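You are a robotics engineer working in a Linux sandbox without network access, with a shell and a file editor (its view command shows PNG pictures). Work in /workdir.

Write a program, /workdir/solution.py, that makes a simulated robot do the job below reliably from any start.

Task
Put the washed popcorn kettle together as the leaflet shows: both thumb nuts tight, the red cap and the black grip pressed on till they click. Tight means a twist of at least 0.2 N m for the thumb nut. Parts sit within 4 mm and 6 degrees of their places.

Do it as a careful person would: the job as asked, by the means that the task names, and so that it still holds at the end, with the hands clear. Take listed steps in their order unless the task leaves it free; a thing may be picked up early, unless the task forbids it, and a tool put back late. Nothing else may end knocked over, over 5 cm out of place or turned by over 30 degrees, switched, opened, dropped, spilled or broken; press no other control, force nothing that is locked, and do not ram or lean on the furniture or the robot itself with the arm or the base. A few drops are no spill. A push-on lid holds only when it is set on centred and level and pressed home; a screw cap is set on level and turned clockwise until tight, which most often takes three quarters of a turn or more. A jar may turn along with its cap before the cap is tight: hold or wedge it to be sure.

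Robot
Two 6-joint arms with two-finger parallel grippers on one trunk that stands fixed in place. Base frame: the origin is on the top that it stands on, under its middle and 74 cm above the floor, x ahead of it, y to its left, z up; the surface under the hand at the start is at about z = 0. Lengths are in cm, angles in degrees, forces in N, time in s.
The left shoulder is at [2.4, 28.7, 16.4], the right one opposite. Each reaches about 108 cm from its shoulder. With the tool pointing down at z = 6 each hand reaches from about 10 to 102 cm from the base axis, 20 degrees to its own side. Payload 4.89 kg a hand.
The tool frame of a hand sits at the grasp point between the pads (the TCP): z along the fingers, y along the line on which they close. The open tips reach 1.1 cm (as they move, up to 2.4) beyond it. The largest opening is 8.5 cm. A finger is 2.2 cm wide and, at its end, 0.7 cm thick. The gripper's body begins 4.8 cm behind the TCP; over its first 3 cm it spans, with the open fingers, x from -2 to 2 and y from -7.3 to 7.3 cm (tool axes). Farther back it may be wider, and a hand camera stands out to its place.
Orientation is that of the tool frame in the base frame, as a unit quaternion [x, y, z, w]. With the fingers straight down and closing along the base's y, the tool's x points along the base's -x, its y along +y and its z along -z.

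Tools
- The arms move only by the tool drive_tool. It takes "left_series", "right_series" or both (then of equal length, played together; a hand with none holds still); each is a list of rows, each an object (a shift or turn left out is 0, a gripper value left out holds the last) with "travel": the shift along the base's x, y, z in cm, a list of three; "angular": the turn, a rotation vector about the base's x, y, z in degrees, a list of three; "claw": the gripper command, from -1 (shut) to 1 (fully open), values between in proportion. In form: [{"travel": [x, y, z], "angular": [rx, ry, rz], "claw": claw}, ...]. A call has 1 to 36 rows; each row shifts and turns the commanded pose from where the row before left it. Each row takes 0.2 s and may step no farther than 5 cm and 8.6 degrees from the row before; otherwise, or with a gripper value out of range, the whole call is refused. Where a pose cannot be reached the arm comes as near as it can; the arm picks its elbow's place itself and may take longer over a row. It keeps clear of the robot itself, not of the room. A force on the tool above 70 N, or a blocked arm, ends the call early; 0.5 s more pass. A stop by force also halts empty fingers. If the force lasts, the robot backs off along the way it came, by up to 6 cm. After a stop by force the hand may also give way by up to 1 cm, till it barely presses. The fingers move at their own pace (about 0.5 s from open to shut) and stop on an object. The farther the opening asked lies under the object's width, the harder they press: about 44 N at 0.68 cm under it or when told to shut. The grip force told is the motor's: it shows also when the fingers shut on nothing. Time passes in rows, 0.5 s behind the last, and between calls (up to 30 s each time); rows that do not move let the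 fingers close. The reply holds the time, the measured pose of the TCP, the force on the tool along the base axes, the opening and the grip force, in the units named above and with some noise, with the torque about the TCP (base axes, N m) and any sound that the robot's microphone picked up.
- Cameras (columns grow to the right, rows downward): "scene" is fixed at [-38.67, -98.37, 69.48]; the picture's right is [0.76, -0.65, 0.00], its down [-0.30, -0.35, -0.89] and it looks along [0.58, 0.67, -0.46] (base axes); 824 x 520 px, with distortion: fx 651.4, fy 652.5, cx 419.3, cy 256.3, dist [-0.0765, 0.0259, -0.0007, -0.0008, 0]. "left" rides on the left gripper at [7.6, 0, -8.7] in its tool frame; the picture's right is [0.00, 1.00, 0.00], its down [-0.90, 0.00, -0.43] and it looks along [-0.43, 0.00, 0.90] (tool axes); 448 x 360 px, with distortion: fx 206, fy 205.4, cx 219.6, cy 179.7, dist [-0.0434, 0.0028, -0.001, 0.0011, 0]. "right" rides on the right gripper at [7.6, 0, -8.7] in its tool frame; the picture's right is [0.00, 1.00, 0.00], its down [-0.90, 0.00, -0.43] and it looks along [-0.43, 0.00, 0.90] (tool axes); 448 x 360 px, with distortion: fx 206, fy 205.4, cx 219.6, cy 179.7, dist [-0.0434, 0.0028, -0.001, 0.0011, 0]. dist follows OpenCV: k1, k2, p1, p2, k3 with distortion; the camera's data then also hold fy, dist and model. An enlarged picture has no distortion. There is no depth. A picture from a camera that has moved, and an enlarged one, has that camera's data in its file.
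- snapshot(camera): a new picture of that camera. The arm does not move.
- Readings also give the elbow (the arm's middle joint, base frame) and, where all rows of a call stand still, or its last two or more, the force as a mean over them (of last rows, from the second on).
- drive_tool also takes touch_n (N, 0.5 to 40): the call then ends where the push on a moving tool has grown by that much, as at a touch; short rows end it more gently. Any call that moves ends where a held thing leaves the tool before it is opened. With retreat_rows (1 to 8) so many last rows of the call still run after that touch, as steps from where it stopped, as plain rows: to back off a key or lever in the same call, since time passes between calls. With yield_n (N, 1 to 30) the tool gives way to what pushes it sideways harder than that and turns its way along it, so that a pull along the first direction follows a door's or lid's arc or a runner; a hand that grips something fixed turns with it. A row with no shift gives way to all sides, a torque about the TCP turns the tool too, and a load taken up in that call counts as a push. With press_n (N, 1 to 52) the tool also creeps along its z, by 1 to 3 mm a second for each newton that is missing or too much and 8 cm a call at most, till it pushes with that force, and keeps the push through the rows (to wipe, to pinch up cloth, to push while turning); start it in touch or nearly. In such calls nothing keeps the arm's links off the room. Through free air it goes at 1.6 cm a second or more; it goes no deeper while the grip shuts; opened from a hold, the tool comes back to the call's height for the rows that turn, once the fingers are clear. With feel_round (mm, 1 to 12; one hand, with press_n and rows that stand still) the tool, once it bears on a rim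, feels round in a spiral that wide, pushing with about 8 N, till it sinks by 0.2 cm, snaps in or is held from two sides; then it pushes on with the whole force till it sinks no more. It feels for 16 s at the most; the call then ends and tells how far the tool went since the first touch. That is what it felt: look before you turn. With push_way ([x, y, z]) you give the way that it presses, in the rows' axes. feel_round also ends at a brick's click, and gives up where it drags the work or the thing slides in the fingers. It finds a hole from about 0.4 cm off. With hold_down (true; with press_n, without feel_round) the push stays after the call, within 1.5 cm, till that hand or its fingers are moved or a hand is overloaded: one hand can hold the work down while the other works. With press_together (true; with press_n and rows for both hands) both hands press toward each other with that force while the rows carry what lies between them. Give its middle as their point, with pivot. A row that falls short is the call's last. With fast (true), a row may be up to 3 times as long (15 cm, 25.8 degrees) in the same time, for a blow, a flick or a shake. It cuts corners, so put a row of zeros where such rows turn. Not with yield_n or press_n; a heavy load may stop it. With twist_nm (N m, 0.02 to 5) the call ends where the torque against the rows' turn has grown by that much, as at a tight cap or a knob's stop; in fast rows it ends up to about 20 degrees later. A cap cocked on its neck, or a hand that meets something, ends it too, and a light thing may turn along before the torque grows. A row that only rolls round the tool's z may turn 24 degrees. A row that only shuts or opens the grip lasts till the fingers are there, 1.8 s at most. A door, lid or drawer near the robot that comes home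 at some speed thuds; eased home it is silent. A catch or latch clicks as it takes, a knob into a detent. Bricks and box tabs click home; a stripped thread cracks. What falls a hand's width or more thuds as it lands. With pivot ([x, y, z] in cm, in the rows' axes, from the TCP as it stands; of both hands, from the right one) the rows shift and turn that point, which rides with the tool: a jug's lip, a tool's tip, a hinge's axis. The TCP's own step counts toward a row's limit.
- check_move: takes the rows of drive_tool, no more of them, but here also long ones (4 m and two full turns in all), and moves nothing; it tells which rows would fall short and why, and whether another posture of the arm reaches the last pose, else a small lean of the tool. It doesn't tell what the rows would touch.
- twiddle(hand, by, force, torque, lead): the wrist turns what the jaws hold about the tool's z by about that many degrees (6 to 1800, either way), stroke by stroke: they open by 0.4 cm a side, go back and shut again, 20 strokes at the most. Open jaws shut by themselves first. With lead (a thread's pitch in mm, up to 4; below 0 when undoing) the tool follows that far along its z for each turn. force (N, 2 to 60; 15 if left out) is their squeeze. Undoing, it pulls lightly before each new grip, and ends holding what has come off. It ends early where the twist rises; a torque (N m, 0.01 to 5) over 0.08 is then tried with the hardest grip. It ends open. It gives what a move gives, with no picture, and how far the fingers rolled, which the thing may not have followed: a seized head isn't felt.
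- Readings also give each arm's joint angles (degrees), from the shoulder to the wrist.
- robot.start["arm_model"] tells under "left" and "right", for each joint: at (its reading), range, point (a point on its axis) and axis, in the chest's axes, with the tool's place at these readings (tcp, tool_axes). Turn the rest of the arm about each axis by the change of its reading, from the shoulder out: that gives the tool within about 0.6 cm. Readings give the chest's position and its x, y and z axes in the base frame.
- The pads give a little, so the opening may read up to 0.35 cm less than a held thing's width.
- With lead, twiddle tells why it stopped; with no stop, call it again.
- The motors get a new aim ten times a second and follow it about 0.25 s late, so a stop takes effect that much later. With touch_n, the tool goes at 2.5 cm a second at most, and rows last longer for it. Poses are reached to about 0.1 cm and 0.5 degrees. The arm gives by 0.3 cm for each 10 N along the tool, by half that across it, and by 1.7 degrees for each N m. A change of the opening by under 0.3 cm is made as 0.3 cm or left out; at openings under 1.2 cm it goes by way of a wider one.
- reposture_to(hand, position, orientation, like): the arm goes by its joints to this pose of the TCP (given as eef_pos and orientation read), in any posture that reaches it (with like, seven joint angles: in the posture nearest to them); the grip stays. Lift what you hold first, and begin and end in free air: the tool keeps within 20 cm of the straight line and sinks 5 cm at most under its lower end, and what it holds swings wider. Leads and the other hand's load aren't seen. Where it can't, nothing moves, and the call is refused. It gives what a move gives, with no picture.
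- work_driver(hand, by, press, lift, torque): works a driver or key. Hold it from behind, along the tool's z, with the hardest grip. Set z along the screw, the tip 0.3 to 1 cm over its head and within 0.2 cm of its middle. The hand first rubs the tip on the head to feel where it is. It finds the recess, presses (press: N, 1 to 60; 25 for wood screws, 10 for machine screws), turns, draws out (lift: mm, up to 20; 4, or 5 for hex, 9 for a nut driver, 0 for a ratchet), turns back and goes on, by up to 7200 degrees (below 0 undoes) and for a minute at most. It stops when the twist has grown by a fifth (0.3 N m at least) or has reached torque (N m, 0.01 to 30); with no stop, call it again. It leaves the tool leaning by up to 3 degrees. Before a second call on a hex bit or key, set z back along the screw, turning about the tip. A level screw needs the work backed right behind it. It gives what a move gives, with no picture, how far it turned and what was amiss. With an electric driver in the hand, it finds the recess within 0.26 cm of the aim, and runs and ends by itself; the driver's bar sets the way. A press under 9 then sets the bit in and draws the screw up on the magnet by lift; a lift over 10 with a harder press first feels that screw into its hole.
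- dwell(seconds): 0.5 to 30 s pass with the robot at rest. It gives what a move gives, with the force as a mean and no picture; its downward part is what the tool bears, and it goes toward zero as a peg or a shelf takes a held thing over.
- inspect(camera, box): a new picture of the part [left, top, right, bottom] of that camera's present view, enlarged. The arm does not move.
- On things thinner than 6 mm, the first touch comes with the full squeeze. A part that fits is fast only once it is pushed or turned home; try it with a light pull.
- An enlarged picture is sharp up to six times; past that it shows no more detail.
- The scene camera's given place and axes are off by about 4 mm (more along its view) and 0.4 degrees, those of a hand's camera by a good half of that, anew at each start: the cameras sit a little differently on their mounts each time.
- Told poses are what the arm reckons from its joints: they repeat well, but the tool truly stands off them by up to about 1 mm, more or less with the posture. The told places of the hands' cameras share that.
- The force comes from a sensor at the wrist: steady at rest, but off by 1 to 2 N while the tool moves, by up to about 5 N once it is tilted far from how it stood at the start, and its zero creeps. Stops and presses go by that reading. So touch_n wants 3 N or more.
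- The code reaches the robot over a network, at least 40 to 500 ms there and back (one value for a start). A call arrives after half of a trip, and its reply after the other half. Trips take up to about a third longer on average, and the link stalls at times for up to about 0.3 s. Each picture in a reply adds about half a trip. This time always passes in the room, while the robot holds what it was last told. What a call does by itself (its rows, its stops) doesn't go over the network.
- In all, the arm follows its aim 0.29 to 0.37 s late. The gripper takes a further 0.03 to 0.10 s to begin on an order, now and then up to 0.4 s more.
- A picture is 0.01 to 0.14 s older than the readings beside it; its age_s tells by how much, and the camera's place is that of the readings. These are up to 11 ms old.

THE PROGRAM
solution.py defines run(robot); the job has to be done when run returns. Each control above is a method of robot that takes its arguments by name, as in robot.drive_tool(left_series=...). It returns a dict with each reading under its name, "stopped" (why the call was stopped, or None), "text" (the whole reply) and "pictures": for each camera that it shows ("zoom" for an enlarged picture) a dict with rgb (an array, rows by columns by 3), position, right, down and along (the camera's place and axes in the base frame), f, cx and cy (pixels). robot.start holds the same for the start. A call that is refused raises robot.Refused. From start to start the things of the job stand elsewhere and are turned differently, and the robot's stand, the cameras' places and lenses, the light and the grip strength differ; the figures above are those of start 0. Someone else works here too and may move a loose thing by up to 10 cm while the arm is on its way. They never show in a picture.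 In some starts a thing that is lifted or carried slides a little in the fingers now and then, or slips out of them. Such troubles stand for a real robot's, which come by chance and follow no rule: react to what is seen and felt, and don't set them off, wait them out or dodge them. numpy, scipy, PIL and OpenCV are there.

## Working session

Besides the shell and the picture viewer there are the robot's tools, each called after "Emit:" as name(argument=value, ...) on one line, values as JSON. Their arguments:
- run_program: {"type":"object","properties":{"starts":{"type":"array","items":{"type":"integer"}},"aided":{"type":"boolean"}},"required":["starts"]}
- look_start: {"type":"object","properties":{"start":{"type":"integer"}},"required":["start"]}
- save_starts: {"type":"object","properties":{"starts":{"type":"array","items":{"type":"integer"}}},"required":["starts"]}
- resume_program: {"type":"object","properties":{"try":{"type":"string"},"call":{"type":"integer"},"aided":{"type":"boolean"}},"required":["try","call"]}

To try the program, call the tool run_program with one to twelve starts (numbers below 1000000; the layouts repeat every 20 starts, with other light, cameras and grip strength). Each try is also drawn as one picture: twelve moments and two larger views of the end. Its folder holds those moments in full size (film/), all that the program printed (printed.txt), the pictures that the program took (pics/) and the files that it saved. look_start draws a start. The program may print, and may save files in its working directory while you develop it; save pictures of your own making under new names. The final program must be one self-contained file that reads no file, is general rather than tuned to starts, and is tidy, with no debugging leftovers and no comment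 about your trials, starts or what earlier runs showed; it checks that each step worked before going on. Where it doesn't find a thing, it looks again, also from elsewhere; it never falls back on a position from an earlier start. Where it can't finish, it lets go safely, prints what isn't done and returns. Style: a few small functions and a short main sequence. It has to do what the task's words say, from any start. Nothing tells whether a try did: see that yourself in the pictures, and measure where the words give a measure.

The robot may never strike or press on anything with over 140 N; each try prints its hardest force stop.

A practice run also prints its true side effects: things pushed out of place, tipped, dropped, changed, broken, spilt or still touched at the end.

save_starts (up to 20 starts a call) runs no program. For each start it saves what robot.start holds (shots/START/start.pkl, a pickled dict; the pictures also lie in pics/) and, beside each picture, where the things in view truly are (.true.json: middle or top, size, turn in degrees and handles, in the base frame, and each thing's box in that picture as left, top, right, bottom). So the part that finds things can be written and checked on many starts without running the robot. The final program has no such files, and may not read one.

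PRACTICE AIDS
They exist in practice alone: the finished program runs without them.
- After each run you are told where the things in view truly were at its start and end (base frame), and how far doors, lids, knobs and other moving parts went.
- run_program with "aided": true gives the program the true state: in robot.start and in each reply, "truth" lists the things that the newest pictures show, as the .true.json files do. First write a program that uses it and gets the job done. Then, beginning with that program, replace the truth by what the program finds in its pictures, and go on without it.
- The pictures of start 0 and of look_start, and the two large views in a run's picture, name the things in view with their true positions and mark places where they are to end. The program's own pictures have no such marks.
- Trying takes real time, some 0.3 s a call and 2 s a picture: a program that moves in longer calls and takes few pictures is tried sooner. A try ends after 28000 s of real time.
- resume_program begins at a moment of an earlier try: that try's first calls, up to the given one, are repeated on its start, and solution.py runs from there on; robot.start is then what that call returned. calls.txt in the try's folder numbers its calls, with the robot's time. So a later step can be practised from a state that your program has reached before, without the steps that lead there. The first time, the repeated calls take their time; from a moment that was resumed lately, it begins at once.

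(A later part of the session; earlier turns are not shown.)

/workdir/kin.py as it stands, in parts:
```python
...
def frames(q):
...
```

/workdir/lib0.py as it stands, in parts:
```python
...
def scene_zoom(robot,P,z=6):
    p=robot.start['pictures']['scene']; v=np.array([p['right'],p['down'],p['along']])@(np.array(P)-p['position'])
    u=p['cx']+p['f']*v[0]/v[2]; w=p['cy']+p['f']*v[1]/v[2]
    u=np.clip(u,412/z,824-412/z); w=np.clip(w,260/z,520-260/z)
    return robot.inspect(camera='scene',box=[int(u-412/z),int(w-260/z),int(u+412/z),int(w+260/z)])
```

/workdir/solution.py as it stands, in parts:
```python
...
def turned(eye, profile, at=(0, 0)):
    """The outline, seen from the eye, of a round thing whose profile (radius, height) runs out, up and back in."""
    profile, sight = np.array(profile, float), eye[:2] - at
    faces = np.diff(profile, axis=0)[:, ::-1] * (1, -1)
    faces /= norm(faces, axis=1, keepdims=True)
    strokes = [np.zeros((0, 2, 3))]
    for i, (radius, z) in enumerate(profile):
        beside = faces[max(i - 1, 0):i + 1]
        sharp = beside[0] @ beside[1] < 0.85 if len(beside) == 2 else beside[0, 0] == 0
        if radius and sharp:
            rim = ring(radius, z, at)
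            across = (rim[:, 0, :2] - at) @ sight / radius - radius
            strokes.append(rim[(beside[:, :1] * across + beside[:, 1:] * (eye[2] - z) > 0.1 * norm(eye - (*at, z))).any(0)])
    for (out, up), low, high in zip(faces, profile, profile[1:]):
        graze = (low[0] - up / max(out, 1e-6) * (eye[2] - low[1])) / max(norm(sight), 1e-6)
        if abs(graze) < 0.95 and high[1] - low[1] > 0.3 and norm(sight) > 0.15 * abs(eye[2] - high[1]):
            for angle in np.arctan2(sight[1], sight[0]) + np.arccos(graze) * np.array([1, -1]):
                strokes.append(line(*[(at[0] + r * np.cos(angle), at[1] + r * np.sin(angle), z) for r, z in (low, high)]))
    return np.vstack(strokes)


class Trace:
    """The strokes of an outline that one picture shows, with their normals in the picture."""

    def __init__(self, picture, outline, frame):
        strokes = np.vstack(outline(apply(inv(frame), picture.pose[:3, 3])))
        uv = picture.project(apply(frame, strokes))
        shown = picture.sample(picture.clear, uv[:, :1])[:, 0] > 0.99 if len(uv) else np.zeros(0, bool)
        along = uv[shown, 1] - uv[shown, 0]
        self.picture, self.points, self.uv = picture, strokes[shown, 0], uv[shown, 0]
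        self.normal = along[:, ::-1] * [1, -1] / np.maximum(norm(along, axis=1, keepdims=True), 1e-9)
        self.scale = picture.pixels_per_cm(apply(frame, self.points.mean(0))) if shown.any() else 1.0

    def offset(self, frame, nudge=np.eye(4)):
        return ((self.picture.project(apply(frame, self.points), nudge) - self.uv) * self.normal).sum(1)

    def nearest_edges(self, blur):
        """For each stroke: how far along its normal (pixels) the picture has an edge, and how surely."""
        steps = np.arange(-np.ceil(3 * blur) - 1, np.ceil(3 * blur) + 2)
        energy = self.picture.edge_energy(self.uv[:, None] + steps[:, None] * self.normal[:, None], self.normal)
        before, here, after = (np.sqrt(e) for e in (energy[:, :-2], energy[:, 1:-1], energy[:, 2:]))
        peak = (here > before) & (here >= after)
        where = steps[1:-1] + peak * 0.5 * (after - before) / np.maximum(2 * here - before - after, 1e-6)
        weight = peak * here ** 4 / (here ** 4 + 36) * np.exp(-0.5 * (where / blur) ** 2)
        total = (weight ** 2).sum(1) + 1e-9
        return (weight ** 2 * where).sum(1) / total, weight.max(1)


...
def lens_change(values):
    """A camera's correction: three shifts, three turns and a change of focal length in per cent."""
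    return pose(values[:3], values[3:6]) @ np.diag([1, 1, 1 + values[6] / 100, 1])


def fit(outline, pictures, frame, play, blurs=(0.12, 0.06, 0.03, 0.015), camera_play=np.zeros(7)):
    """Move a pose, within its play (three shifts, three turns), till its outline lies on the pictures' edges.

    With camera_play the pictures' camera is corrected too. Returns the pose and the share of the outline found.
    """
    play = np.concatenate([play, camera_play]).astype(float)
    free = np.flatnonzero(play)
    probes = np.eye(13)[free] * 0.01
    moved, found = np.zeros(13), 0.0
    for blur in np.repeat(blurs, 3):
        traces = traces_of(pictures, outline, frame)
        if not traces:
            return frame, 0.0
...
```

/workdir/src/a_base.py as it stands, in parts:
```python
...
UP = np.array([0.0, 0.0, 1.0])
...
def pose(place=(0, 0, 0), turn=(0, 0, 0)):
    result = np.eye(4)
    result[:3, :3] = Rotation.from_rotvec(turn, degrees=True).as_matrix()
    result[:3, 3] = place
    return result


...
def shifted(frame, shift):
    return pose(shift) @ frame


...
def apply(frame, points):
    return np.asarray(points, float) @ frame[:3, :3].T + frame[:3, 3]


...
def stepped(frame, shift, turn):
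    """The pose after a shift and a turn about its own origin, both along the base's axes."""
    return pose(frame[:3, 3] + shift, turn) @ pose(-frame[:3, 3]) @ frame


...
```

```bash
cd /workdir && cat > src/c_vision.py <<'EOF'


# ---------------------------------------------------------------- pictures

WOOD, GREY, BRASS, RED = range(4)


def ramp(value, zero, one):
    return np.clip((value - zero) / (one - zero), 0, 1)


def chroma_of(rgb):
    """For each pixel: how warm its colour is (red over blue), and how much it leans to green."""
    r, g, b = np.log(cv2.GaussianBlur(rgb.astype(np.float32), (0, 0), 0.6) + 4).transpose(2, 0, 1)
    return np.dstack([r - b, 2 * g - r - b])


def wood_in(rgb):
    """The chroma of the warmer part of a picture of the table."""
    chroma = chroma_of(rgb[:len(rgb) // 2]).reshape(-1, 2)
    return np.median(chroma[chroma[:, 0] > np.percentile(chroma[:, 0], 95) - 0.25], 0)


def tints_of(chroma):
    """From the chroma less the table's: how much each pixel looks like wood, a colourless thing, brass and red plastic."""
    warmth, green = chroma[..., 0], chroma[..., 1]
    brass, red = ramp(green, 0.1, 0.24) * ramp(warmth, -0.6, -0.4), ramp(green, -0.2, -0.4)
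    grey = ramp(warmth, -0.25, -0.48) * (1 - brass - red)
    return np.dstack([1 - grey - brass - red, grey, brass, red]).astype(np.float32)


def sample(image, uv):
    count = uv.size // 2
    table = np.zeros((count // 256 + 1, 256, 2), np.float32)
    table.reshape(-1, 2)[:count] = np.clip(uv.reshape(-1, 2), -9, 9999)
    values = cv2.remap(image, table, None, cv2.INTER_LINEAR).reshape(-1, *image.shape[2:])
    return values[:count].reshape(uv.shape[:-1] + image.shape[2:])


def told_pose(camera):
    return np.vstack([np.column_stack([camera[key] for key in ("right", "down", "along", "position")]), (0, 0, 0, 1)])


class Picture:
    """A picture with its camera's pose, its edges and tints, and the part of it that nothing hides."""

    def __init__(self, data, camera, wood):
        self.data, self.pose = data, camera
        smooth = cv2.GaussianBlur(data["rgb"].astype(np.float32), (0, 0), 1.0)
        gx, gy = (cv2.Sobel(smooth, cv2.CV_32F, dx, 1 - dx, scale=1 / 8) for dx in (1, 0))
        gx, gy = (np.dstack([g.mean(2), 1.5 * (g[..., 0] - g[..., 2]), g[..., 0] - g[..., 1]]) for g in (gx, gy))
        edges = np.dstack([(gx * gx - gy * gy).sum(2), 2 * (gx * gy).sum(2), (gx * gx + gy * gy).sum(2)])
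        self.edges = edges / max(np.median(edges[..., 2]), 0.2)     # in units of the grain
        self.tints = tints_of(chroma_of(data["rgb"]) - wood)
        self.clear = np.ones(smooth.shape[:2], np.float32)

    def hide(self, points):
        """Leave out what lies behind the hull of these points."""
        uv = self.project(points)
        uv = uv[np.abs(uv).max(1) < 2e4]
        if len(uv) > 2:
            cv2.fillConvexPoly(self.clear, cv2.convexHull(uv.astype(np.int32)), 0)

    def project(self, points, nudge=np.eye(4)):
        local = apply(inv(self.pose @ nudge), points)
        x, y = (local[..., i] / np.maximum(local[..., 2], 1e-3) for i in (0, 1))
        data = self.data
        if "dist" in data:
            k1, k2, p1, p2, k3 = data["dist"]
            r = np.minimum(x * x + y * y, 4)
            k = 1 + r * (k1 + r * (k2 + r * k3))
            x, y = x * k + 2 * p1 * x * y + p2 * (r + 2 * x * x), y * k + p1 * (r + 2 * y * y) + 2 * p2 * x * y
        return np.stack([data["cx"] + data["f"] * x, data["cy"] + data.get("fy", data["f"]) * y], -1)

    def tint_at(self, tint, points, unseen):
        uv = self.project(points)
        shown = sample(self.clear, uv)
        return sample(self.tints, uv)[..., tint] * shown + unseen * (1 - shown)

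    def pixels_per_cm(self, point):
        return self.data["f"] / max(apply(inv(self.pose), point)[2], 1.0)


# ---------------------------------------------------------------- outlines (lists of short strokes) and fitting them

def ring(radius, z, at=(0, 0), span=(0, 360)):
    angle = np.radians(np.linspace(*span, int(np.clip(radius * 40, 36, 90)), endpoint=False))
    out = np.column_stack([np.cos(angle), np.sin(angle), 0 * angle])
    points = np.array([*at, z]) + radius * out
    return np.stack([points, points + 0.01 * np.cross(UP, out)], 1)


def line(start, end, spacing=0.15):
    start, way = np.array(start, float), np.subtract(end, start)
    points = start + np.linspace(0.08, 0.92, int(np.clip(norm(way) / spacing, 4, 40)))[:, None] * way
    return np.stack([points, points + 0.01 * way / norm(way)], 1)


def loop(corners, spacing=0.15):
    return np.vstack([line(a, b, spacing) for a, b in zip(corners, np.roll(corners, 1, 0))])


def turned(eye, profile, at=(0, 0)):
    """The outline, seen from the eye, of a round thing whose profile (radius, height) runs out, up and back in."""
    profile, sight = np.array(profile, float), eye[:2] - at
    faces = np.diff(profile, axis=0)[:, ::-1] * (1, -1)
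    faces /= norm(faces, axis=1, keepdims=True)
    strokes = [np.zeros((0, 2, 3))]
    for i, (radius, z) in enumerate(profile):
        beside = faces[max(i - 1, 0):i + 1]
        sharp = beside[0] @ beside[1] < 0.85 if len(beside) == 2 else beside[0, 0] == 0
        if radius and sharp:
            rim = ring(radius, z, at)
            across = (rim[:, 0, :2] - at) @ sight / radius - radius
            strokes.append(rim[(beside[:, :1] * across + beside[:, 1:] * (eye[2] - z) > 0.1 * norm(eye - (*at, z))).any(0)])
    for (out, up), low, high in zip(faces, profile, profile[1:]):
        graze = (low[0] - up / max(out, 1e-6) * (eye[2] - low[1])) / max(norm(sight), 1e-6)
        if abs(graze) < 0.95 and high[1] - low[1] > 0.3 and norm(sight) > 0.15 * abs(eye[2] - high[1]):
            for angle in np.arctan2(sight[1], sight[0]) + np.arccos(graze) * np.array([1, -1]):
                strokes.append(line(*[(at[0] + r * np.cos(angle), at[1] + r * np.sin(angle), z) for r, z in (low, high)]))
    return np.vstack(strokes)


class Trace:
    """The strokes of an outline that one picture shows, with their normals in the picture."""

    def __init__(self, picture, outline, frame):
        strokes = np.vstack(outline(apply(inv(frame), picture.pose[:3, 3])))
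        uv = picture.project(apply(frame, strokes))
        shown = sample(picture.clear, uv[:, 0]) > 0.99
        along = uv[shown, 1] - uv[shown, 0]
        self.picture, self.points, self.uv = picture, strokes[shown, 0], uv[shown, 0]
        self.normal = along[:, ::-1] * [1, -1] / np.maximum(norm(along, axis=1, keepdims=True), 1e-9)
        self.scale = picture.pixels_per_cm(apply(frame, self.points.mean(0))) if shown.any() else 1.0

    def offset(self, frame, nudge=np.eye(4)):
        return ((self.picture.project(apply(frame, self.points), nudge) - self.uv) * self.normal).sum(1)

    def across(self, edges, uv):
        """How much more the colour changes across each stroke than along it, at that stroke's row of pixels."""
        edges, (nx, ny) = sample(edges, uv), self.normal.T[..., None]
        return np.maximum((nx * nx - ny * ny) * edges[..., 0] + 2 * nx * ny * edges[..., 1], 0)

    def nearest_edges(self, blur):
        """For each stroke: how far along its normal (pixels) the picture has an edge, and how surely."""
        steps = np.arange(-np.ceil(3 * blur) - 1, np.ceil(3 * blur) + 2)
        strength = np.sqrt(self.across(self.picture.edges, self.uv[:, None] + steps[:, None] * self.normal[:, None]))
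        before, here, after = strength[:, :-2], strength[:, 1:-1], strength[:, 2:]
        peak = (here > before) & (here >= after)
        where = steps[1:-1] + peak * 0.5 * (after - before) / np.maximum(2 * here - before - after, 1e-6)
        weight = peak * here ** 4 / (here ** 4 + 36) * np.exp(-0.5 * (where / blur) ** 2)
        return (weight ** 2 * where).sum(1) / ((weight ** 2).sum(1) + 1e-9), weight.max(1)


def slide(outline, picture, frames, reach, step, axes=((1, 0, 0), (0, 1, 0))):
    """Of these poses, each shifted within reach along two axes, the one that lays the outline best on the edges."""
    marks = np.arange(-reach, reach + step / 2, step)
    shifts = np.stack(np.meshgrid(marks, marks), -1).reshape(-1, 2) @ np.array(axes, float)
    traces = [Trace(picture, outline, frame) for frame in frames]
    edges = cv2.GaussianBlur(picture.edges / (picture.edges[..., 2:] + 8), (0, 0), max(0.35 * step * traces[0].scale, 0.3))
    support = np.array([trace.across(edges, picture.project(apply(frame, trace.points)[:, None] + shifts)).sum(0)
                        / (len(trace.points) + 20) for frame, trace in zip(frames, traces)])
    frame, shift = np.unravel_index(support.argmax(), support.shape)
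    return shifted(frames[frame], shifts[shift])


def lens_change(values):
    """A camera's correction: three shifts, three turns and a change of focal length in per cent."""
    return pose(values[:3], values[3:6]) @ np.diag([1, 1, 1 + values[6] / 100, 1])


def fit(outline, pictures, frame, play, blurs=(0.12, 0.06, 0.03, 0.015), camera_play=np.zeros(7)):
    """Move a pose, within its play (three shifts, three turns), till its outline lies on the pictures' edges.

    With camera_play the pictures' camera is corrected too. Returns the pose and the share of the outline found.
    """
    play = np.concatenate([play, camera_play]).astype(float)
    free = np.flatnonzero(play)
    moved, found = np.zeros(13), 0.0
    for blur in np.repeat(blurs, 3):
        traces = [trace for trace in (Trace(picture, outline, frame) for picture in pictures) if len(trace.points) > 3]
        if not traces:
            return frame, 0.0
        matrix, target, sure = np.diag(play[free] ** -2), -moved[free] * play[free] ** -2, []
        nudges = [(stepped(frame, p[:3], p[3:6]), lens_change(p[6:])) for p in np.eye(13)[free] * 0.01]
        for trace in traces:
            width = max(blur * trace.scale, 1.2)
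            where, weight = trace.nearest_edges(width)
            slope = np.column_stack([trace.offset(*nudged) / 0.01 for nudged in nudges])
            matrix += (slope.T * weight) @ slope / (2 * width) ** 2
            target += (slope.T * weight) @ where / (2 * width) ** 2
            sure.append(weight)
        step = np.zeros(13)
        step[free] = np.linalg.solve(matrix, target)
        moved += step
        frame = stepped(frame, step[:3], step[3:6])
        for picture in pictures:
            picture.pose = picture.pose @ lens_change(step[6:])
        found = np.mean(np.concatenate(sure) > 0.3)
    return frame, found
EOF
ls runs/022_start49/pics | head -20; ls runs/022_start49/pics | wc -l; cat runs/022_start49/pics/$(ls runs/022_start49/pics | grep json | sed -n 5p) | head -40
```

```text
000_left.json
000_left.png
000_right.json
000_right.png
000_scene.json
000_scene.png
011_zoom.json
011_zoom.png
012_zoom.json
012_zoom.png
013_zoom.json
013_zoom.png
014_zoom.json
014_zoom.png
017_zoom.json
017_zoom.png
018_zoom.json
018_zoom.png
019_zoom.json
019_zoom.png
194
{"position": [27.61, 3.06, 25.57], "right": [-0.0012, 1.0, -0.0026], "down": [0.9033, 0.0022, 0.429], "along": [0.429, -0.0019, -0.9033], "f": 1069.9, "cx": -521.0, "cy": 125.3, "age_s": 0.099}
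```

```bash
cd /workdir && ls -la . src src_old exp && wc -l src/*.py src_old/*.py exp/*.py && cat build.py
```

```text
.:
total 168
drwxr-xr-x  9 agent agent  4096 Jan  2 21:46 .
drwxr-xr-x 22 root  root   4096 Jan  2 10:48 ..
-rw-r--r--  1 agent agent   477 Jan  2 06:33 build.py
-rw-r--r--  1 agent agent  1728 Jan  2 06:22 dev.py
-rw-r--r--  1 agent agent  1384 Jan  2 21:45 devs.py
-rw-r--r--  1 agent agent  2234 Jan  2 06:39 devv.py
drwxr-xr-x  2 agent agent  4096 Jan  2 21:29 exp
-rw-r--r--  1 agent agent  2379 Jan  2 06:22 kin.py
-rw-r--r--  1 agent agent 21470 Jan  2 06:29 layouts.json
-rw-r--r--  1 agent agent  2157 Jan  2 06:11 lib0.py
-rw-r--r--  1 agent agent  2112 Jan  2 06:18 mklay.py
-rw-r--r--  1 agent agent   799 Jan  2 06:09 mont.py
-rw-r--r--  1 agent agent   628 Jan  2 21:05 offline.py
drwxr-xr-x  2 agent agent  4096 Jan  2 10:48 pics
drwxr-xr-x 47 agent agent  4096 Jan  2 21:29 runs
drwxr-xr-x 22 agent agent  4096 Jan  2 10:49 shots
-rw-r--r--  1 agent agent 67406 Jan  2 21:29 solution.py
drwxr-xr-x  2 agent agent  4096 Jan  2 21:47 src
drwxr-xr-x  2 agent agent  4096 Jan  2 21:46 src_old
drwxr-xr-x  3 agent agent  4096 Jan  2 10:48 start0

exp:
total 112
drwxr-xr-x 2 agent agent  4096 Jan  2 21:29 .
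drwxr-xr-x 9 agent agent  4096 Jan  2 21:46 ..
-rw-r--r-- 1 agent agent 29976 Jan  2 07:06 common.py
-rw-r--r-- 1 agent agent 23185 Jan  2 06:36 e1.py
-rw-r--r-- 1 agent agent  1810 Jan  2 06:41 e2.py
-rw-r--r-- 1 agent agent  1183 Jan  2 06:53 e3.py
-rw-r--r-- 1 agent agent  1263 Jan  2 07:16 e4.py
-rw-r--r-- 1 agent agent  1037 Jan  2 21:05 e5.py
-rw-r--r-- 1 agent agent  4975 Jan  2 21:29 e6.py
-rw-r--r-- 1 agent agent 21475 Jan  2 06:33 lay.py

src:
total 60
drwxr-xr-x 2 agent agent  4096 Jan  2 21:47 .
drwxr-xr-x 9 agent agent  4096 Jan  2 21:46 ..
-rw-r--r-- 1 agent agent  1853 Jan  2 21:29 a_base.py
-rw-r--r-- 1 agent agent  4676 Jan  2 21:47 b_body.py
-rw-r--r-- 1 agent agent 10308 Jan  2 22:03 c_vision.py
-rw-r--r-- 1 agent agent  7075 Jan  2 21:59 d_parts.py
-rw-r--r-- 1 agent agent  3017 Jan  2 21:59 e_finding.py
-rw-r--r-- 1 agent agent  8582 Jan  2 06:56 f_arm.py
-rw-r--r-- 1 agent agent  2311 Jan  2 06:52 g_hands.py

src_old:
total 56
drwxr-xr-x 2 agent agent 4096 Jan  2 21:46 .
drwxr-xr-x 9 agent agent 4096 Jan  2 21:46 ..
-rw-r--r-- 1 agent agent 1853 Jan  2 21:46 a_base.py
-rw-r--r-- 1 agent agent 4639 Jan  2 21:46 b_body.py
-rw-r--r-- 1 agent agent 8816 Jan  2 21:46 c_vision.py
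-rw-r--r-- 1 agent agent 6252 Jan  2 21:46 d_parts.py
-rw-r--r-- 1 agent agent 8582 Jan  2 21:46 f_arm.py
-rw-r--r-- 1 agent agent 2311 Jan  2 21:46 g_hands.py
    75 src/a_base.py
    82 src/b_body.py
   200 src/c_vision.py
   133 src/d_parts.py
    52 src/e_finding.py
   150 src/f_arm.py
    45 src/g_hands.py
    75 src_old/a_base.py
    82 src_old/b_body.py
   174 src_old/c_vision.py
   118 src_old/d_parts.py
   150 src_old/f_arm.py
    45 src_old/g_hands.py
   117 exp/common.py
    31 exp/e1.py
    26 exp/e2.py
    13 exp/e3.py
    12 exp/e4.py
    12 exp/e5.py
    56 exp/e6.py
     1 exp/lay.py
  1649 total
"""build.py [exp.py] [state.pkl]: src/*.py (+ experiment) -> solution.py"""
import glob,sys,base64,zlib
txt=''.join(open(f).read() for f in sorted(glob.glob('/workdir/src/*.py')))
if len(sys.argv)>1:
    txt+='\n'+open('/workdir/exp/common.py').read()
    if len(sys.argv)>2: txt+='\nSTATE=%r\n'%base64.b64encode(zlib.compress(open(sys.argv[2],'rb').read()))
    txt+='\n'+open(sys.argv[1]).read()
open('/workdir/solution.py','w').write(txt); compile(txt,'solution.py','exec')
```

```bash
cd /workdir && cat src/a_base.py src/b_body.py
```

```text
from dataclasses import dataclass

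import cv2
import numpy as np
from numpy.linalg import inv, norm
from scipy.spatial import cKDTree
from scipy.spatial.transform import Rotation

UP = np.array([0.0, 0.0, 1.0])


class Trouble(Exception):
    """A step did not work out."""


# ---------------------------------------------------------------- poses (4 x 4, cm and degrees)

def pose(place=(0, 0, 0), turn=(0, 0, 0)):
    result = np.eye(4)
    result[:3, :3] = Rotation.from_rotvec(turn, degrees=True).as_matrix()
    result[:3, 3] = place
    return result


def flat(x=0.0, y=0.0, z=0.0, yaw=0.0):
    return pose((x, y, z), (0, 0, yaw))


def pointing(place, yaw=0.0, tilt=0.0):
    """A tool pose with the fingers down; a positive tilt raises the camera's side of the hand."""
    return flat(*place, yaw) @ pose(turn=(0, 180 + tilt, 0))


def shifted(frame, shift):
    return pose(shift) @ frame


def raised(frame, height):
    return flat(z=height) @ frame


def backed(tool, distance):
    return tool @ flat(z=-distance)


def apply(frame, points):
    return np.asarray(points, float) @ frame[:3, :3].T + frame[:3, 3]


def yaw_of(frame):
    return np.degrees(np.arctan2(frame[1, 0], frame[0, 0]))


def tilt_of(frame):
    return np.degrees(np.arccos(np.clip(frame[2, 2], -1, 1)))


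def wrap(angle, period=360):
    return (angle + period / 2) % period - period / 2


def step_between(a, b):
    """The shift and the turn, along the base's axes, that take pose a to pose b."""
    return b[:3, 3] - a[:3, 3], Rotation.from_matrix(b[:3, :3] @ a[:3, :3].T).as_rotvec(degrees=True)


def stepped(frame, shift, turn):
    """The pose after a shift and a turn about its own origin, both along the base's axes."""
    return pose(frame[:3, 3] + shift, turn) @ pose(-frame[:3, 3]) @ frame


def apart(a, b):
    return norm(a[:2, 3] - b[:2, 3])


# ---------------------------------------------------------------- the right arm's build (the left is its mirror image)

SHOULDER = np.array([6.0, -42.0, 16.4])
UPPER_ARM, FOREARM, OFFSET, WRIST, HAND = 42.5, 39.25, 13.4, 10.0, 24.2
JOINT_RANGE = np.array([[-165, -90, 8, -62, 12, -171], [165, 107, 161, 269, 166, 171]])
FULL_OPENING = 8.52


def dot(a, b):
    return (a * b).sum(-1, keepdims=True)


def joints_for(tools):
    """The joint angles for each tool pose; NaN where it is out of reach."""
    x, z, wrist = tools[:, :3, 0], tools[:, :3, 2], tools[:, :3, 3] - HAND * tools[:, :3, 2] - SHOULDER
    with np.errstate(invalid="ignore"):
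        pan = np.arctan2(wrist[:, 1:2], wrist[:, :1]) - np.arcsin(OFFSET / norm(wrist[:, :2], axis=1, keepdims=True))
        ahead = np.hstack([np.cos(pan), np.sin(pan), 0 * pan])
        dip = np.arctan2(-dot(z, ahead), -z[:, 2:])
        link = np.cos(dip) * ahead - np.sin(dip) * UP
        out, high = dot(wrist - WRIST * link, ahead), (wrist - WRIST * link)[:, 2:]
        elbow = np.arccos((out ** 2 + high ** 2 - UPPER_ARM ** 2 - FOREARM ** 2) / (2 * UPPER_ARM * FOREARM))
        lift = np.arctan2(out, high) - np.arctan2(FOREARM * np.sin(elbow), UPPER_ARM + FOREARM * np.cos(elbow))
        swing, roll = np.arccos(dot(z, np.cross(UP, ahead))), np.arctan2(-dot(x, np.cross(z, link)), -dot(x, link))
        middle = JOINT_RANGE.mean(0)
        joints = wrap(np.degrees(np.hstack([pan, lift, elbow, lift + elbow - dip, swing, roll])) - middle) + middle
        joints[~((joints > JOINT_RANGE[0]) & (joints < JOINT_RANGE[1])).all(1)] = np.nan
    return joints


def linkage(joints):
    """For each posture: the tool's pose, and the arm as balls (x, y, z, radius): upper arm, forearm and wrist."""
    pan, lift, elbow, bend, swing, roll = np.radians(joints).T[..., None]
    ahead = np.hstack([np.cos(pan), np.sin(pan), 0 * pan])
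    side, dip = np.cross(UP, ahead), lift + elbow - bend
    a = SHOULDER + 0 * ahead
    b = a + UPPER_ARM * (np.sin(lift) * ahead + np.cos(lift) * UP)
    c = b + FOREARM * (np.sin(lift + elbow) * ahead + np.cos(lift + elbow) * UP)
    link = np.cos(dip) * ahead - np.sin(dip) * UP
    d = c + OFFSET * side + WRIST * link
    z = np.cos(swing) * side - np.sin(swing) * (np.sin(dip) * ahead + np.cos(dip) * UP)
    x = -np.cos(roll) * link - np.sin(roll) * np.cross(z, link)
    tools = np.tile(np.eye(4), (len(joints), 1, 1))
    tools[:, :3] = np.stack([x, np.cross(z, x), z, d + HAND * z], -1)
    links = [[(a - 16 * UP, a - 14 * UP, 7.5, 2), (a - 10 * UP, a + 2 * UP, 6, 4), (a + 8 * side, a + 15.8 * side, 6, 3),
              (a + 13.8 * side, b + 13.8 * side, 5, 10)],
             [(b + 2.7 * side, b + 14.7 * side, 5.5, 3), (b + 0.7 * side, c + 0.7 * side, 4, 9)],
             [(c, c + 12.7 * side, 4.2, 4), (d - 6 * link, d + link, 4.2, 3), (d - 2 * z, d + 7 * z, 4.2, 3)]]
    balls = [np.concatenate([np.insert(np.linspace(p, q, n, axis=1), 3, radius, axis=2) for p, q, radius, n in group], 1)
             for group in links]
    return tools, balls


def fingertip(opening):
    """How far the fingertips reach beyond the tool point."""
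    return np.sqrt(5.75 ** 2 - (opening / 2 - 0.56) ** 2) - 3.3


def hand_balls(opening):
    """The hand as balls in the tool's frame, each with the free space that it should keep."""
    half, tip = opening / 2, fingertip(opening)
    finger = [(x, half + out, tip - back, radius, 0.3) for x in (-0.6, 0.6)
              for out, back, radius in ((0.4, 0.45, 0.5), (0.45, 1.4, 0.55), (0.6, 2.4, 0.7))]
    finger += [(0, half + 1.0, tip - 3.7, 1.4, 0.5), (0, half + 1.9, tip - 5.2, 1.5, 0.8), (0, half / 2 + 3.6, -7.5, 1.8, 1)]
    body = [(0, 0, -9, 4, 1.5), (0, 0, -13, 4, 1.5), (8.3, 0, -9.9, 2, 1.5), (5.5, 0, -11.5, 1.8, 1.5), (-4.1, 0, -10.2, 2.6, 1.5)]
    return np.vstack([finger, np.multiply(finger, (1, -1, 1, 1, 1)), body])


def gap_between(balls, others):
    """For each ball of each posture: the distance to the nearest of the other balls."""
    return (norm(balls[:, :, None, :3] - others[:, None, :, :3], axis=-1) - others[:, None, :, 3]).min(2) - balls[..., 3]


def finger_blocks(opening):
    """The corners of the blocks that the fingers fill, in the tool's frame."""
    half, tip = opening / 2, fingertip(opening)
    spans = [((-1.2, 1.2), (half - 0.08, half + 0.95), (tip - 4, tip - 0.15)),
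             ((-1.45, 1.45), (half + 0.5, half + 1.7), (tip - 6, tip - 2.2)),
             ((-2.05, 2.05), (half + 0.1, half + 3.3), (-7.5, tip - 4.2)), ((-2.1, 2.1), (0, 4), (-7.5, -4.7))]
    return [np.array([(x, side * y, z) for x in xs for y in ys for z in zs]) for xs, ys, zs in spans for side in (1, -1)]
```

```bash
cd /workdir && cat src/c_vision.py src/d_parts.py
```

```text
# ---------------------------------------------------------------- pictures

WOOD, GREY, BRASS, RED = range(4)


def ramp(value, zero, one):
    return np.clip((value - zero) / (one - zero), 0, 1)


def chroma_of(rgb):
    """For each pixel: how warm its colour is (red over blue), and how much it leans to green."""
    r, g, b = np.log(cv2.GaussianBlur(rgb.astype(np.float32), (0, 0), 0.6) + 4).transpose(2, 0, 1)
    return np.dstack([r - b, 2 * g - r - b])


def wood_in(rgb):
    """The chroma of the warmer part of a picture of the table."""
    chroma = chroma_of(rgb[:len(rgb) // 2]).reshape(-1, 2)
    return np.median(chroma[chroma[:, 0] > np.percentile(chroma[:, 0], 95) - 0.25], 0)


def tints_of(chroma):
    """From the chroma less the table's: how much each pixel looks like wood, a colourless thing, brass and red plastic."""
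    warmth, green = chroma[..., 0], chroma[..., 1]
    brass, red = ramp(green, 0.1, 0.24) * ramp(warmth, -0.6, -0.4), ramp(green, -0.2, -0.4)
    grey = ramp(warmth, -0.25, -0.48) * (1 - brass - red)
    return np.dstack([1 - grey - brass - red, grey, brass, red]).astype(np.float32)


def sample(image, uv):
    count = uv.size // 2
    table = np.zeros((count // 256 + 1, 256, 2), np.float32)
    table.reshape(-1, 2)[:count] = np.clip(uv.reshape(-1, 2), -9, 9999)
    values = cv2.remap(image, table, None, cv2.INTER_LINEAR).reshape(-1, *image.shape[2:])
    return values[:count].reshape(uv.shape[:-1] + image.shape[2:])


def told_pose(camera):
    return np.vstack([np.column_stack([camera[key] for key in ("right", "down", "along", "position")]), (0, 0, 0, 1)])


class Picture:
    """A picture with its camera's pose, its edges and tints, and the part of it that nothing hides."""

    def __init__(self, data, camera, wood):
        self.data, self.pose = data, camera
        smooth = cv2.GaussianBlur(data["rgb"].astype(np.float32), (0, 0), 1.0)
        gx, gy = (cv2.Sobel(smooth, cv2.CV_32F, dx, 1 - dx, scale=1 / 8) for dx in (1, 0))
        gx, gy = (np.dstack([g.mean(2), 1.5 * (g[..., 0] - g[..., 2]), g[..., 0] - g[..., 1]]) for g in (gx, gy))
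        edges = np.dstack([(gx * gx - gy * gy).sum(2), 2 * (gx * gy).sum(2), (gx * gx + gy * gy).sum(2)])
        self.edges = edges / max(np.median(edges[..., 2]), 0.2)     # in units of the grain
        self.tints = tints_of(chroma_of(data["rgb"]) - wood)
        self.clear = np.ones(smooth.shape[:2], np.float32)

    def hide(self, points):
        """Leave out what lies behind the hull of these points."""
        uv = self.project(points)
        uv = uv[np.abs(uv).max(1) < 2e4]
        if len(uv) > 2:
            cv2.fillConvexPoly(self.clear, cv2.convexHull(uv.astype(np.int32)), 0)

    def project(self, points, nudge=np.eye(4)):
        local = apply(inv(self.pose @ nudge), points)
        x, y = (local[..., i] / np.maximum(local[..., 2], 1e-3) for i in (0, 1))
        data = self.data
        if "dist" in data:
            k1, k2, p1, p2, k3 = data["dist"]
            r = np.minimum(x * x + y * y, 4)
            x, y = x * k + 2 * p1 * x * y + p2 * (r + 2 * x * x), y * k + p1 * (r + 2 * y * y) + 2 * p2 * x * y
        return np.stack([data["cx"] + data["f"] * x, data["cy"] + data.get("fy", data["f"]) * y], -1)

    def tint_at(self, tint, points, unseen):
        uv = self.project(points)
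        shown = sample(self.clear, uv)
        return sample(self.tints, uv)[..., tint] * shown + unseen * (1 - shown)

    def pixels_per_cm(self, point):
        return self.data["f"] / max(apply(inv(self.pose), point)[2], 1.0)


# ---------------------------------------------------------------- outlines (lists of short strokes) and fitting them

def ring(radius, z, at=(0, 0), span=(0, 360)):
    angle = np.radians(np.linspace(*span, int(np.clip(radius * 40, 36, 90)), endpoint=False))
    out = np.column_stack([np.cos(angle), np.sin(angle), 0 * angle])
    points = np.array([*at, z]) + radius * out
    return np.stack([points, points + 0.01 * np.cross(UP, out)], 1)


def line(start, end, spacing=0.15):
    start, way = np.array(start, float), np.subtract(end, start)
    points = start + np.linspace(0.08, 0.92, int(np.clip(norm(way) / spacing, 4, 40)))[:, None] * way
    return np.stack([points, points + 0.01 * way / norm(way)], 1)


def loop(corners, spacing=0.15):
    return np.vstack([line(a, b, spacing) for a, b in zip(corners, np.roll(corners, 1, 0))])


def turned(eye, profile, at=(0, 0)):
    """The outline, seen from the eye, of a round thing whose profile (radius, height) runs out, up and back in."""
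    profile, sight = np.array(profile, float), eye[:2] - at
    faces = np.diff(profile, axis=0)[:, ::-1] * (1, -1)
    faces /= norm(faces, axis=1, keepdims=True)
    strokes = [np.zeros((0, 2, 3))]
    for i, (radius, z) in enumerate(profile):
        beside = faces[max(i - 1, 0):i + 1]
        sharp = beside[0] @ beside[1] < 0.85 if len(beside) == 2 else beside[0, 0] == 0
        if radius and sharp:
            rim = ring(radius, z, at)
            across = (rim[:, 0, :2] - at) @ sight / radius - radius
            strokes.append(rim[(beside[:, :1] * across + beside[:, 1:] * (eye[2] - z) > 0.1 * norm(eye - (*at, z))).any(0)])
    for (out, up), low, high in zip(faces, profile, profile[1:]):
        graze = (low[0] - up / max(out, 1e-6) * (eye[2] - low[1])) / max(norm(sight), 1e-6)
        if abs(graze) < 0.95 and high[1] - low[1] > 0.3 and norm(sight) > 0.15 * abs(eye[2] - high[1]):
            for angle in np.arctan2(sight[1], sight[0]) + np.arccos(graze) * np.array([1, -1]):
                strokes.append(line(*[(at[0] + r * np.cos(angle), at[1] + r * np.sin(angle), z) for r, z in (low, high)]))
    return np.vstack(strokes)


class Trace:
    """The strokes of an outline that one picture shows, with their normals in the picture."""

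    def __init__(self, picture, outline, frame):
        strokes = np.vstack(outline(apply(inv(frame), picture.pose[:3, 3])))
        uv = picture.project(apply(frame, strokes))
        shown = sample(picture.clear, uv[:, 0]) > 0.99
        along = uv[shown, 1] - uv[shown, 0]
        self.picture, self.points, self.uv = picture, strokes[shown, 0], uv[shown, 0]
        self.normal = along[:, ::-1] * [1, -1] / np.maximum(norm(along, axis=1, keepdims=True), 1e-9)
        self.scale = picture.pixels_per_cm(apply(frame, self.points.mean(0))) if shown.any() else 1.0

    def offset(self, frame, nudge=np.eye(4)):
        return ((self.picture.project(apply(frame, self.points), nudge) - self.uv) * self.normal).sum(1)

    def across(self, edges, uv):
        """How much more the colour changes across each stroke than along it, at that stroke's row of pixels."""
        edges, (nx, ny) = sample(edges, uv), self.normal.T[..., None]
        return np.maximum((nx * nx - ny * ny) * edges[..., 0] + 2 * nx * ny * edges[..., 1], 0)

    def nearest_edges(self, blur):
        """For each stroke: how far along its normal (pixels) the picture has an edge, and how surely."""
        steps = np.arange(-np.ceil(3 * blur) - 1, np.ceil(3 * blur) + 2)
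        strength = np.sqrt(self.across(self.picture.edges, self.uv[:, None] + steps[:, None] * self.normal[:, None]))
        before, here, after = strength[:, :-2], strength[:, 1:-1], strength[:, 2:]
        peak = (here > before) & (here >= after)
        where = steps[1:-1] + peak * 0.5 * (after - before) / np.maximum(2 * here - before - after, 1e-6)
        weight = peak * here ** 4 / (here ** 4 + 36) * np.exp(-0.5 * (where / blur) ** 2)
        return (weight ** 2 * where).sum(1) / ((weight ** 2).sum(1) + 1e-9), weight.max(1)


def slide(outline, picture, frames, reach, step, axes=((1, 0, 0), (0, 1, 0))):
    """Of these poses, each shifted within reach along two axes, the one that lays the outline best on the edges."""
    marks = np.arange(-reach, reach + step / 2, step)
    shifts = np.stack(np.meshgrid(marks, marks), -1).reshape(-1, 2) @ np.array(axes, float)
    traces = [Trace(picture, outline, frame) for frame in frames]
    edges = cv2.GaussianBlur(picture.edges / (picture.edges[..., 2:] + 8), (0, 0), max(0.35 * step * traces[0].scale, 0.3))
    support = np.array([trace.across(edges, picture.project(apply(frame, trace.points)[:, None] + shifts)).sum(0)
                        / (len(trace.points) + 20) for frame, trace in zip(frames, traces)])
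    frame, shift = np.unravel_index(support.argmax(), support.shape)
    return shifted(frames[frame], shifts[shift])


def lens_change(values):
    """A camera's correction: three shifts, three turns and a change of focal length in per cent."""
    return pose(values[:3], values[3:6]) @ np.diag([1, 1, 1 + values[6] / 100, 1])


def fit(outline, pictures, frame, play, blurs=(0.12, 0.06, 0.03, 0.015), camera_play=np.zeros(7)):
    """Move a pose, within its play (three shifts, three turns), till its outline lies on the pictures' edges.

    With camera_play the pictures' camera is corrected too. Returns the pose and the share of the outline found.
    """
    play = np.concatenate([play, camera_play]).astype(float)
    free = np.flatnonzero(play)
    moved, found = np.zeros(13), 0.0
    for blur in np.repeat(blurs, 3):
        traces = [trace for trace in (Trace(picture, outline, frame) for picture in pictures) if len(trace.points) > 3]
        if not traces:
            return frame, 0.0
        matrix, target, sure = np.diag(play[free] ** -2), -moved[free] * play[free] ** -2, []
        nudges = [(stepped(frame, p[:3], p[3:6]), lens_change(p[6:])) for p in np.eye(13)[free] * 0.01]
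        for trace in traces:
            width = max(blur * trace.scale, 1.2)
            where, weight = trace.nearest_edges(width)
            slope = np.column_stack([trace.offset(*nudged) / 0.01 for nudged in nudges])
            matrix += (slope.T * weight) @ slope / (2 * width) ** 2
            target += (slope.T * weight) @ where / (2 * width) ** 2
            sure.append(weight)
        step = np.zeros(13)
        step[free] = np.linalg.solve(matrix, target)
        moved += step
        frame = stepped(frame, step[:3], step[3:6])
        for picture in pictures:
            picture.pose = picture.pose @ lens_change(step[6:])
        found = np.mean(np.concatenate(sure) > 0.3)
    return frame, found


# ---------------------------------------------------------------- the parts (frames: on the axis, at the foot, z up)

def drum(radius, low, high, at=(0, 0)):
    """Points on an upright cylinder's wall."""
    return np.vstack([ring(radius, z, at)[::1 if radius > 3 else 3, 0] for z in np.linspace(low, high, int(high - low) + 2)])


def block(low, high, step=0.8):
    return np.stack(np.meshgrid(*[np.linspace(a, b, int((b - a) / step) + 2) for a, b in zip(low, high)]), -1).reshape(-1, 3)


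def oblong(x, y, z):
    return [(x, y, z), (x, -y, z), (-x, -y, z), (-x, y, z)]


def post(eye, radius, top, length, at=(0, 0)):
    return np.vstack([ring(radius - 0.11, top, at), turned(eye, [(radius, top - length), (radius, top - 0.15)], at)])


def within_wall(strokes, eye, radius, rim):
    """Those strokes in a vessel that the eye sees over its rim."""
    points = strokes[:, 0]
    return strokes[norm((points + (eye - points) * ((rim - points[:, 2:]) / (eye[2] - points[:, 2:])))[:, :2], axis=1) < radius]


def shell_outline(eye):
    floor = np.vstack([ring(radius + side, 2.21) for radius in (2.35, 4.35, 6.35) for side in (-0.125, 0.125)])
    return [within_wall(floor, eye, 8.1, 7), post(eye, 0.4, PEG_TOP, 1.8, PEG), *[post(eye, 0.3, STUD_TOP, 2.5, at) for at in STUDS]]


def pot_outline(eye):
    return [ring(8.0, 8.2), ring(7.7, 8.2), within_wall(post(eye, 0.4, 2.6, 1.8), eye, 7.6, 8.2)]


def stirrer_outline(eye):
    arms = [pose((0, 0, 0.33), (0, 0, yaw)) @ pose(turn=(0, 90, 0)) for yaw in (0, 90, 180, 270)]
    return [turned(eye, [(0.4, 3.6), (0.4, 9.7)]), turned(eye, [(0.9, 0.7), (0.9, 3.0), (0.4, 3.2)]),
            *[apply(arm, turned(apply(inv(arm), eye), [(0.17, 1.2), (0.17, 6.8)])) for arm in arms]]


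def shaft_outline(eye):
    """The square top of the stirrer's shaft."""
    corners = np.array(oblong(0.28, 0.28, 12.45))
    seen = [corner for corner in corners if (corner[:2] * (eye - corner)[:2] > 0).any()]
    return [loop(corners, 0.04), loop(oblong(0.16, 0.16, 12.6), 0.04), *[line(corner, corner - 1.1 * UP) for corner in seen]]


def bar_outline(eye):
    return [loop(oblong(1.5, 11.8, 0.5)), ring(0.47, 0.5), *[ring(0.36, 0.5, at) for at in STUDS]]


def lid_outline(eye):
    return [ring(8.2, 0.85, span=(-77, 78)), *[line((x, -7.9, 1.45), (x, 7.9, 1.45)) for x in (1.62, 1.84)],
            turned(eye, [(1.0, 1.6), (1.08, 2.65), (0.8, 3), (0, 3)], KNOB)]


def gear_outline(eye):
    teeth = [apply(flat(yaw=15 * tooth + yaw), (radius, 0, 0.92))
             for tooth in range(24) for radius, yaw in ((2.24, 0), (2.61, 3.5), (2.61, 11.5))]
    return [loop(teeth, 1)[::2], turned(eye, [(1.1, 0.92), (1.1, 1.6), (0, 1.6)]), loop(oblong(0.3, 0.3, 1.6), 0.03)]


def lathed(*profile):
    return lambda eye: [turned(eye, profile)]


def grasps(width, low, yaws=range(0, 360, 15), tilts=(0, 15, 30, 45), at=(0, 0), depth=0.0):
    """Tool poses in a part's frame, with the pads on either side of an upright axis and down to the height low."""
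    result = []
    for tilt in sorted({*tilts, *np.negative(tilts)}):
        lean = np.sin(np.radians(tilt))
        aside = 0 if depth else 0.8 * lean
        height = low + (depth * np.cos(np.radians(tilt)) if depth else (1.1 - abs(aside)) * abs(lean))
        result += [pointing((*at, height), yaw, tilt) @ flat(aside, 0, depth - fingertip(width)) for yaw in yaws]
    return np.array(result)


def lying(radius, angle=90):
    return pose((0, 0, radius), (0, -angle, 0))


@dataclass(eq=False)
class Kind:
    name: str
    outline: object                 # its strokes as seen from an eye, in its own frame
    cloud: np.ndarray               # points of its surface
    level: float = 0.0              # the height at which its shape shows from above
    period: float = 0.0             # it looks the same after this turn (0: it is round)
    width: float = 0.0              # between the pads
    grasps: np.ndarray = None
    tint: int = GREY
    rests: tuple = (np.eye(4),)     # the ways in which it can lie on a level top, the usual one first


@dataclass(eq=False)
class Thing:
    kind: Kind
    pose: np.ndarray = None         # None while it is not found


STUDS, STUD_TOP, PEG, PEG_TOP, KNOB = ((0, 10.4), (0, -10.4)), 12.32, (-13.0, 0), 9.03, (4.8, 0)
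STAND = np.vstack([drum(6, 0, 7.5, (-3, 0)), drum(4, 7, 11, (-3, 0)), block((-13, -5, 10), (8.5, 5, 14.5), 1.5),
                   apply(pose((-1, 0, 12), (0, -15, 0)), drum(3.5, 0, 86)[::7])])
BOARD = pose((-9.65, 0, 0), (0, 25, 0))
SHELL = Kind("shell", shell_outline, np.vstack([
    drum(8.8, 0, 7), block((-14.3, -1.2, 5.7), (-8.5, 1.2, 6.5)), drum(0.4, 6.5, PEG_TOP, PEG),
    *[block((-1.2, y - 1.7, 6.5), (1.2, y + 1.7, 9)) for y in (-10, 10)], *[drum(0.3, 9, STUD_TOP, at) for at in STUDS]]), 7, 360)
LEAFLET = Kind("leaflet", lambda eye: [apply(BOARD, loop([(0, -21, 0), (0, 21, 0), (0, 21, 29.2), (0, -21, 29.2)]))],
               np.vstack([apply(BOARD, block((0, -21, 0), (0, 21, 29.2), 1.2)), block((-9, -21, 0), (9.6, 21, 0), 3)]), 0, 360)
REST = Kind("wooden rest", None, np.vstack([block((-3.5, y - 0.5, 0), (3.5, y + 0.5, 1.4)) for y in (-7, 7)]))
POT = Kind("inner pot", pot_outline, drum(8, 0, 8.2), 8.2, 0, 0.3,
           np.array([flat(yaw=yaw) @ grasp for yaw in range(0, 360, 15) for grasp in grasps(0.3, 6, (90, -90), (0,), (7.85, 0), 1)]))
STIRRER = Kind("stirrer", stirrer_outline,
               np.vstack([drum(0.4, 0, 12.5)[::6], *[block((-x, -y, 0.3), (x, y, 0.3), 0.4) for x, y in ((6.8, 0), (0, 6.8))]]),
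               0.3, 90, 0.8, grasps(0.8, 7.6, depth=1.2))
SPACER = Kind("spacer", lathed((0.35, 0), (0.9, 0), (0.9, 1.57), (0.35, 1.57)), drum(0.9, 0, 1.6), 1, 0, 1.8, grasps(1.8, 0.25),
              GREY, (np.eye(4), lying(0.9)))
BAR = Kind("crossbar", bar_outline, block((-1.5, -11.8, 0), (1.5, 11.8, 0.5)), 0.5, 180, 3.0, grasps(3, -0.5, (90, -90), (0, 20), depth=0.75),
           GREY, (flat(z=1.4), np.eye(4)))
NUT = Kind("thumb nut", lathed((0, 0.6), (1.29, 0.6), (1.29, 1.5), (0.34, 1.5)), drum(1.3, 0, 1.5), 1, 0, 2.6, grasps(2.6, 0.4),
           BRASS, (np.eye(4), lying(1.3), lying(1.5, 180)))
LID = Kind("half lid", lid_outline,
           np.vstack([ring(8.2, 0.7, span=(-78, 80))[::2, 0], block((1.7, -7.9, 0.6), (1.7, 7.9, 1.4)), drum(1.1, 1, 3, KNOB)]),
           0.9, 360, 2.15, grasps(2.15, 1.5, at=KNOB))
BUSH = Kind("shaft bush", lathed((0.46, 0), (0.89, 0), (0.89, 1.36), (0.46, 1.36)), drum(0.9, 0, 1.4), 0.7, 0, 1.8, grasps(1.8, 0.25),
            BRASS, (np.eye(4), lying(0.9)))
GEAR = Kind("drive gear", gear_outline, np.vstack([drum(2.6, 0, 0.9), drum(1.1, 1, 1.6)]), 0.7, 90, 5.1, grasps(5.1, 0.1))
GRIP = Kind("black grip", lathed((0.45, 0), (1.06, 0), (1.09, 2.35), (1.38, 5), (1.28, 6.6), (0.78, 7), (0, 7)),
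            drum(1.3, 0, 7), 4, 0, 2.75, grasps(2.75, 4.7, (0, 180), range(30, 140, 15), depth=0.45), GREY, (lying(1.08, 86.4), np.eye(4)))
CAP = Kind("red cap", lathed((0.4, 0), (1, 0), (1, 1.51), (0.8, 1.7), (0, 1.7)), drum(1, 0, 1.7), 0.9, 0, 2.0, grasps(2, 0.3),
           RED, (np.eye(4), lying(1), lying(1.7, 180)))
```

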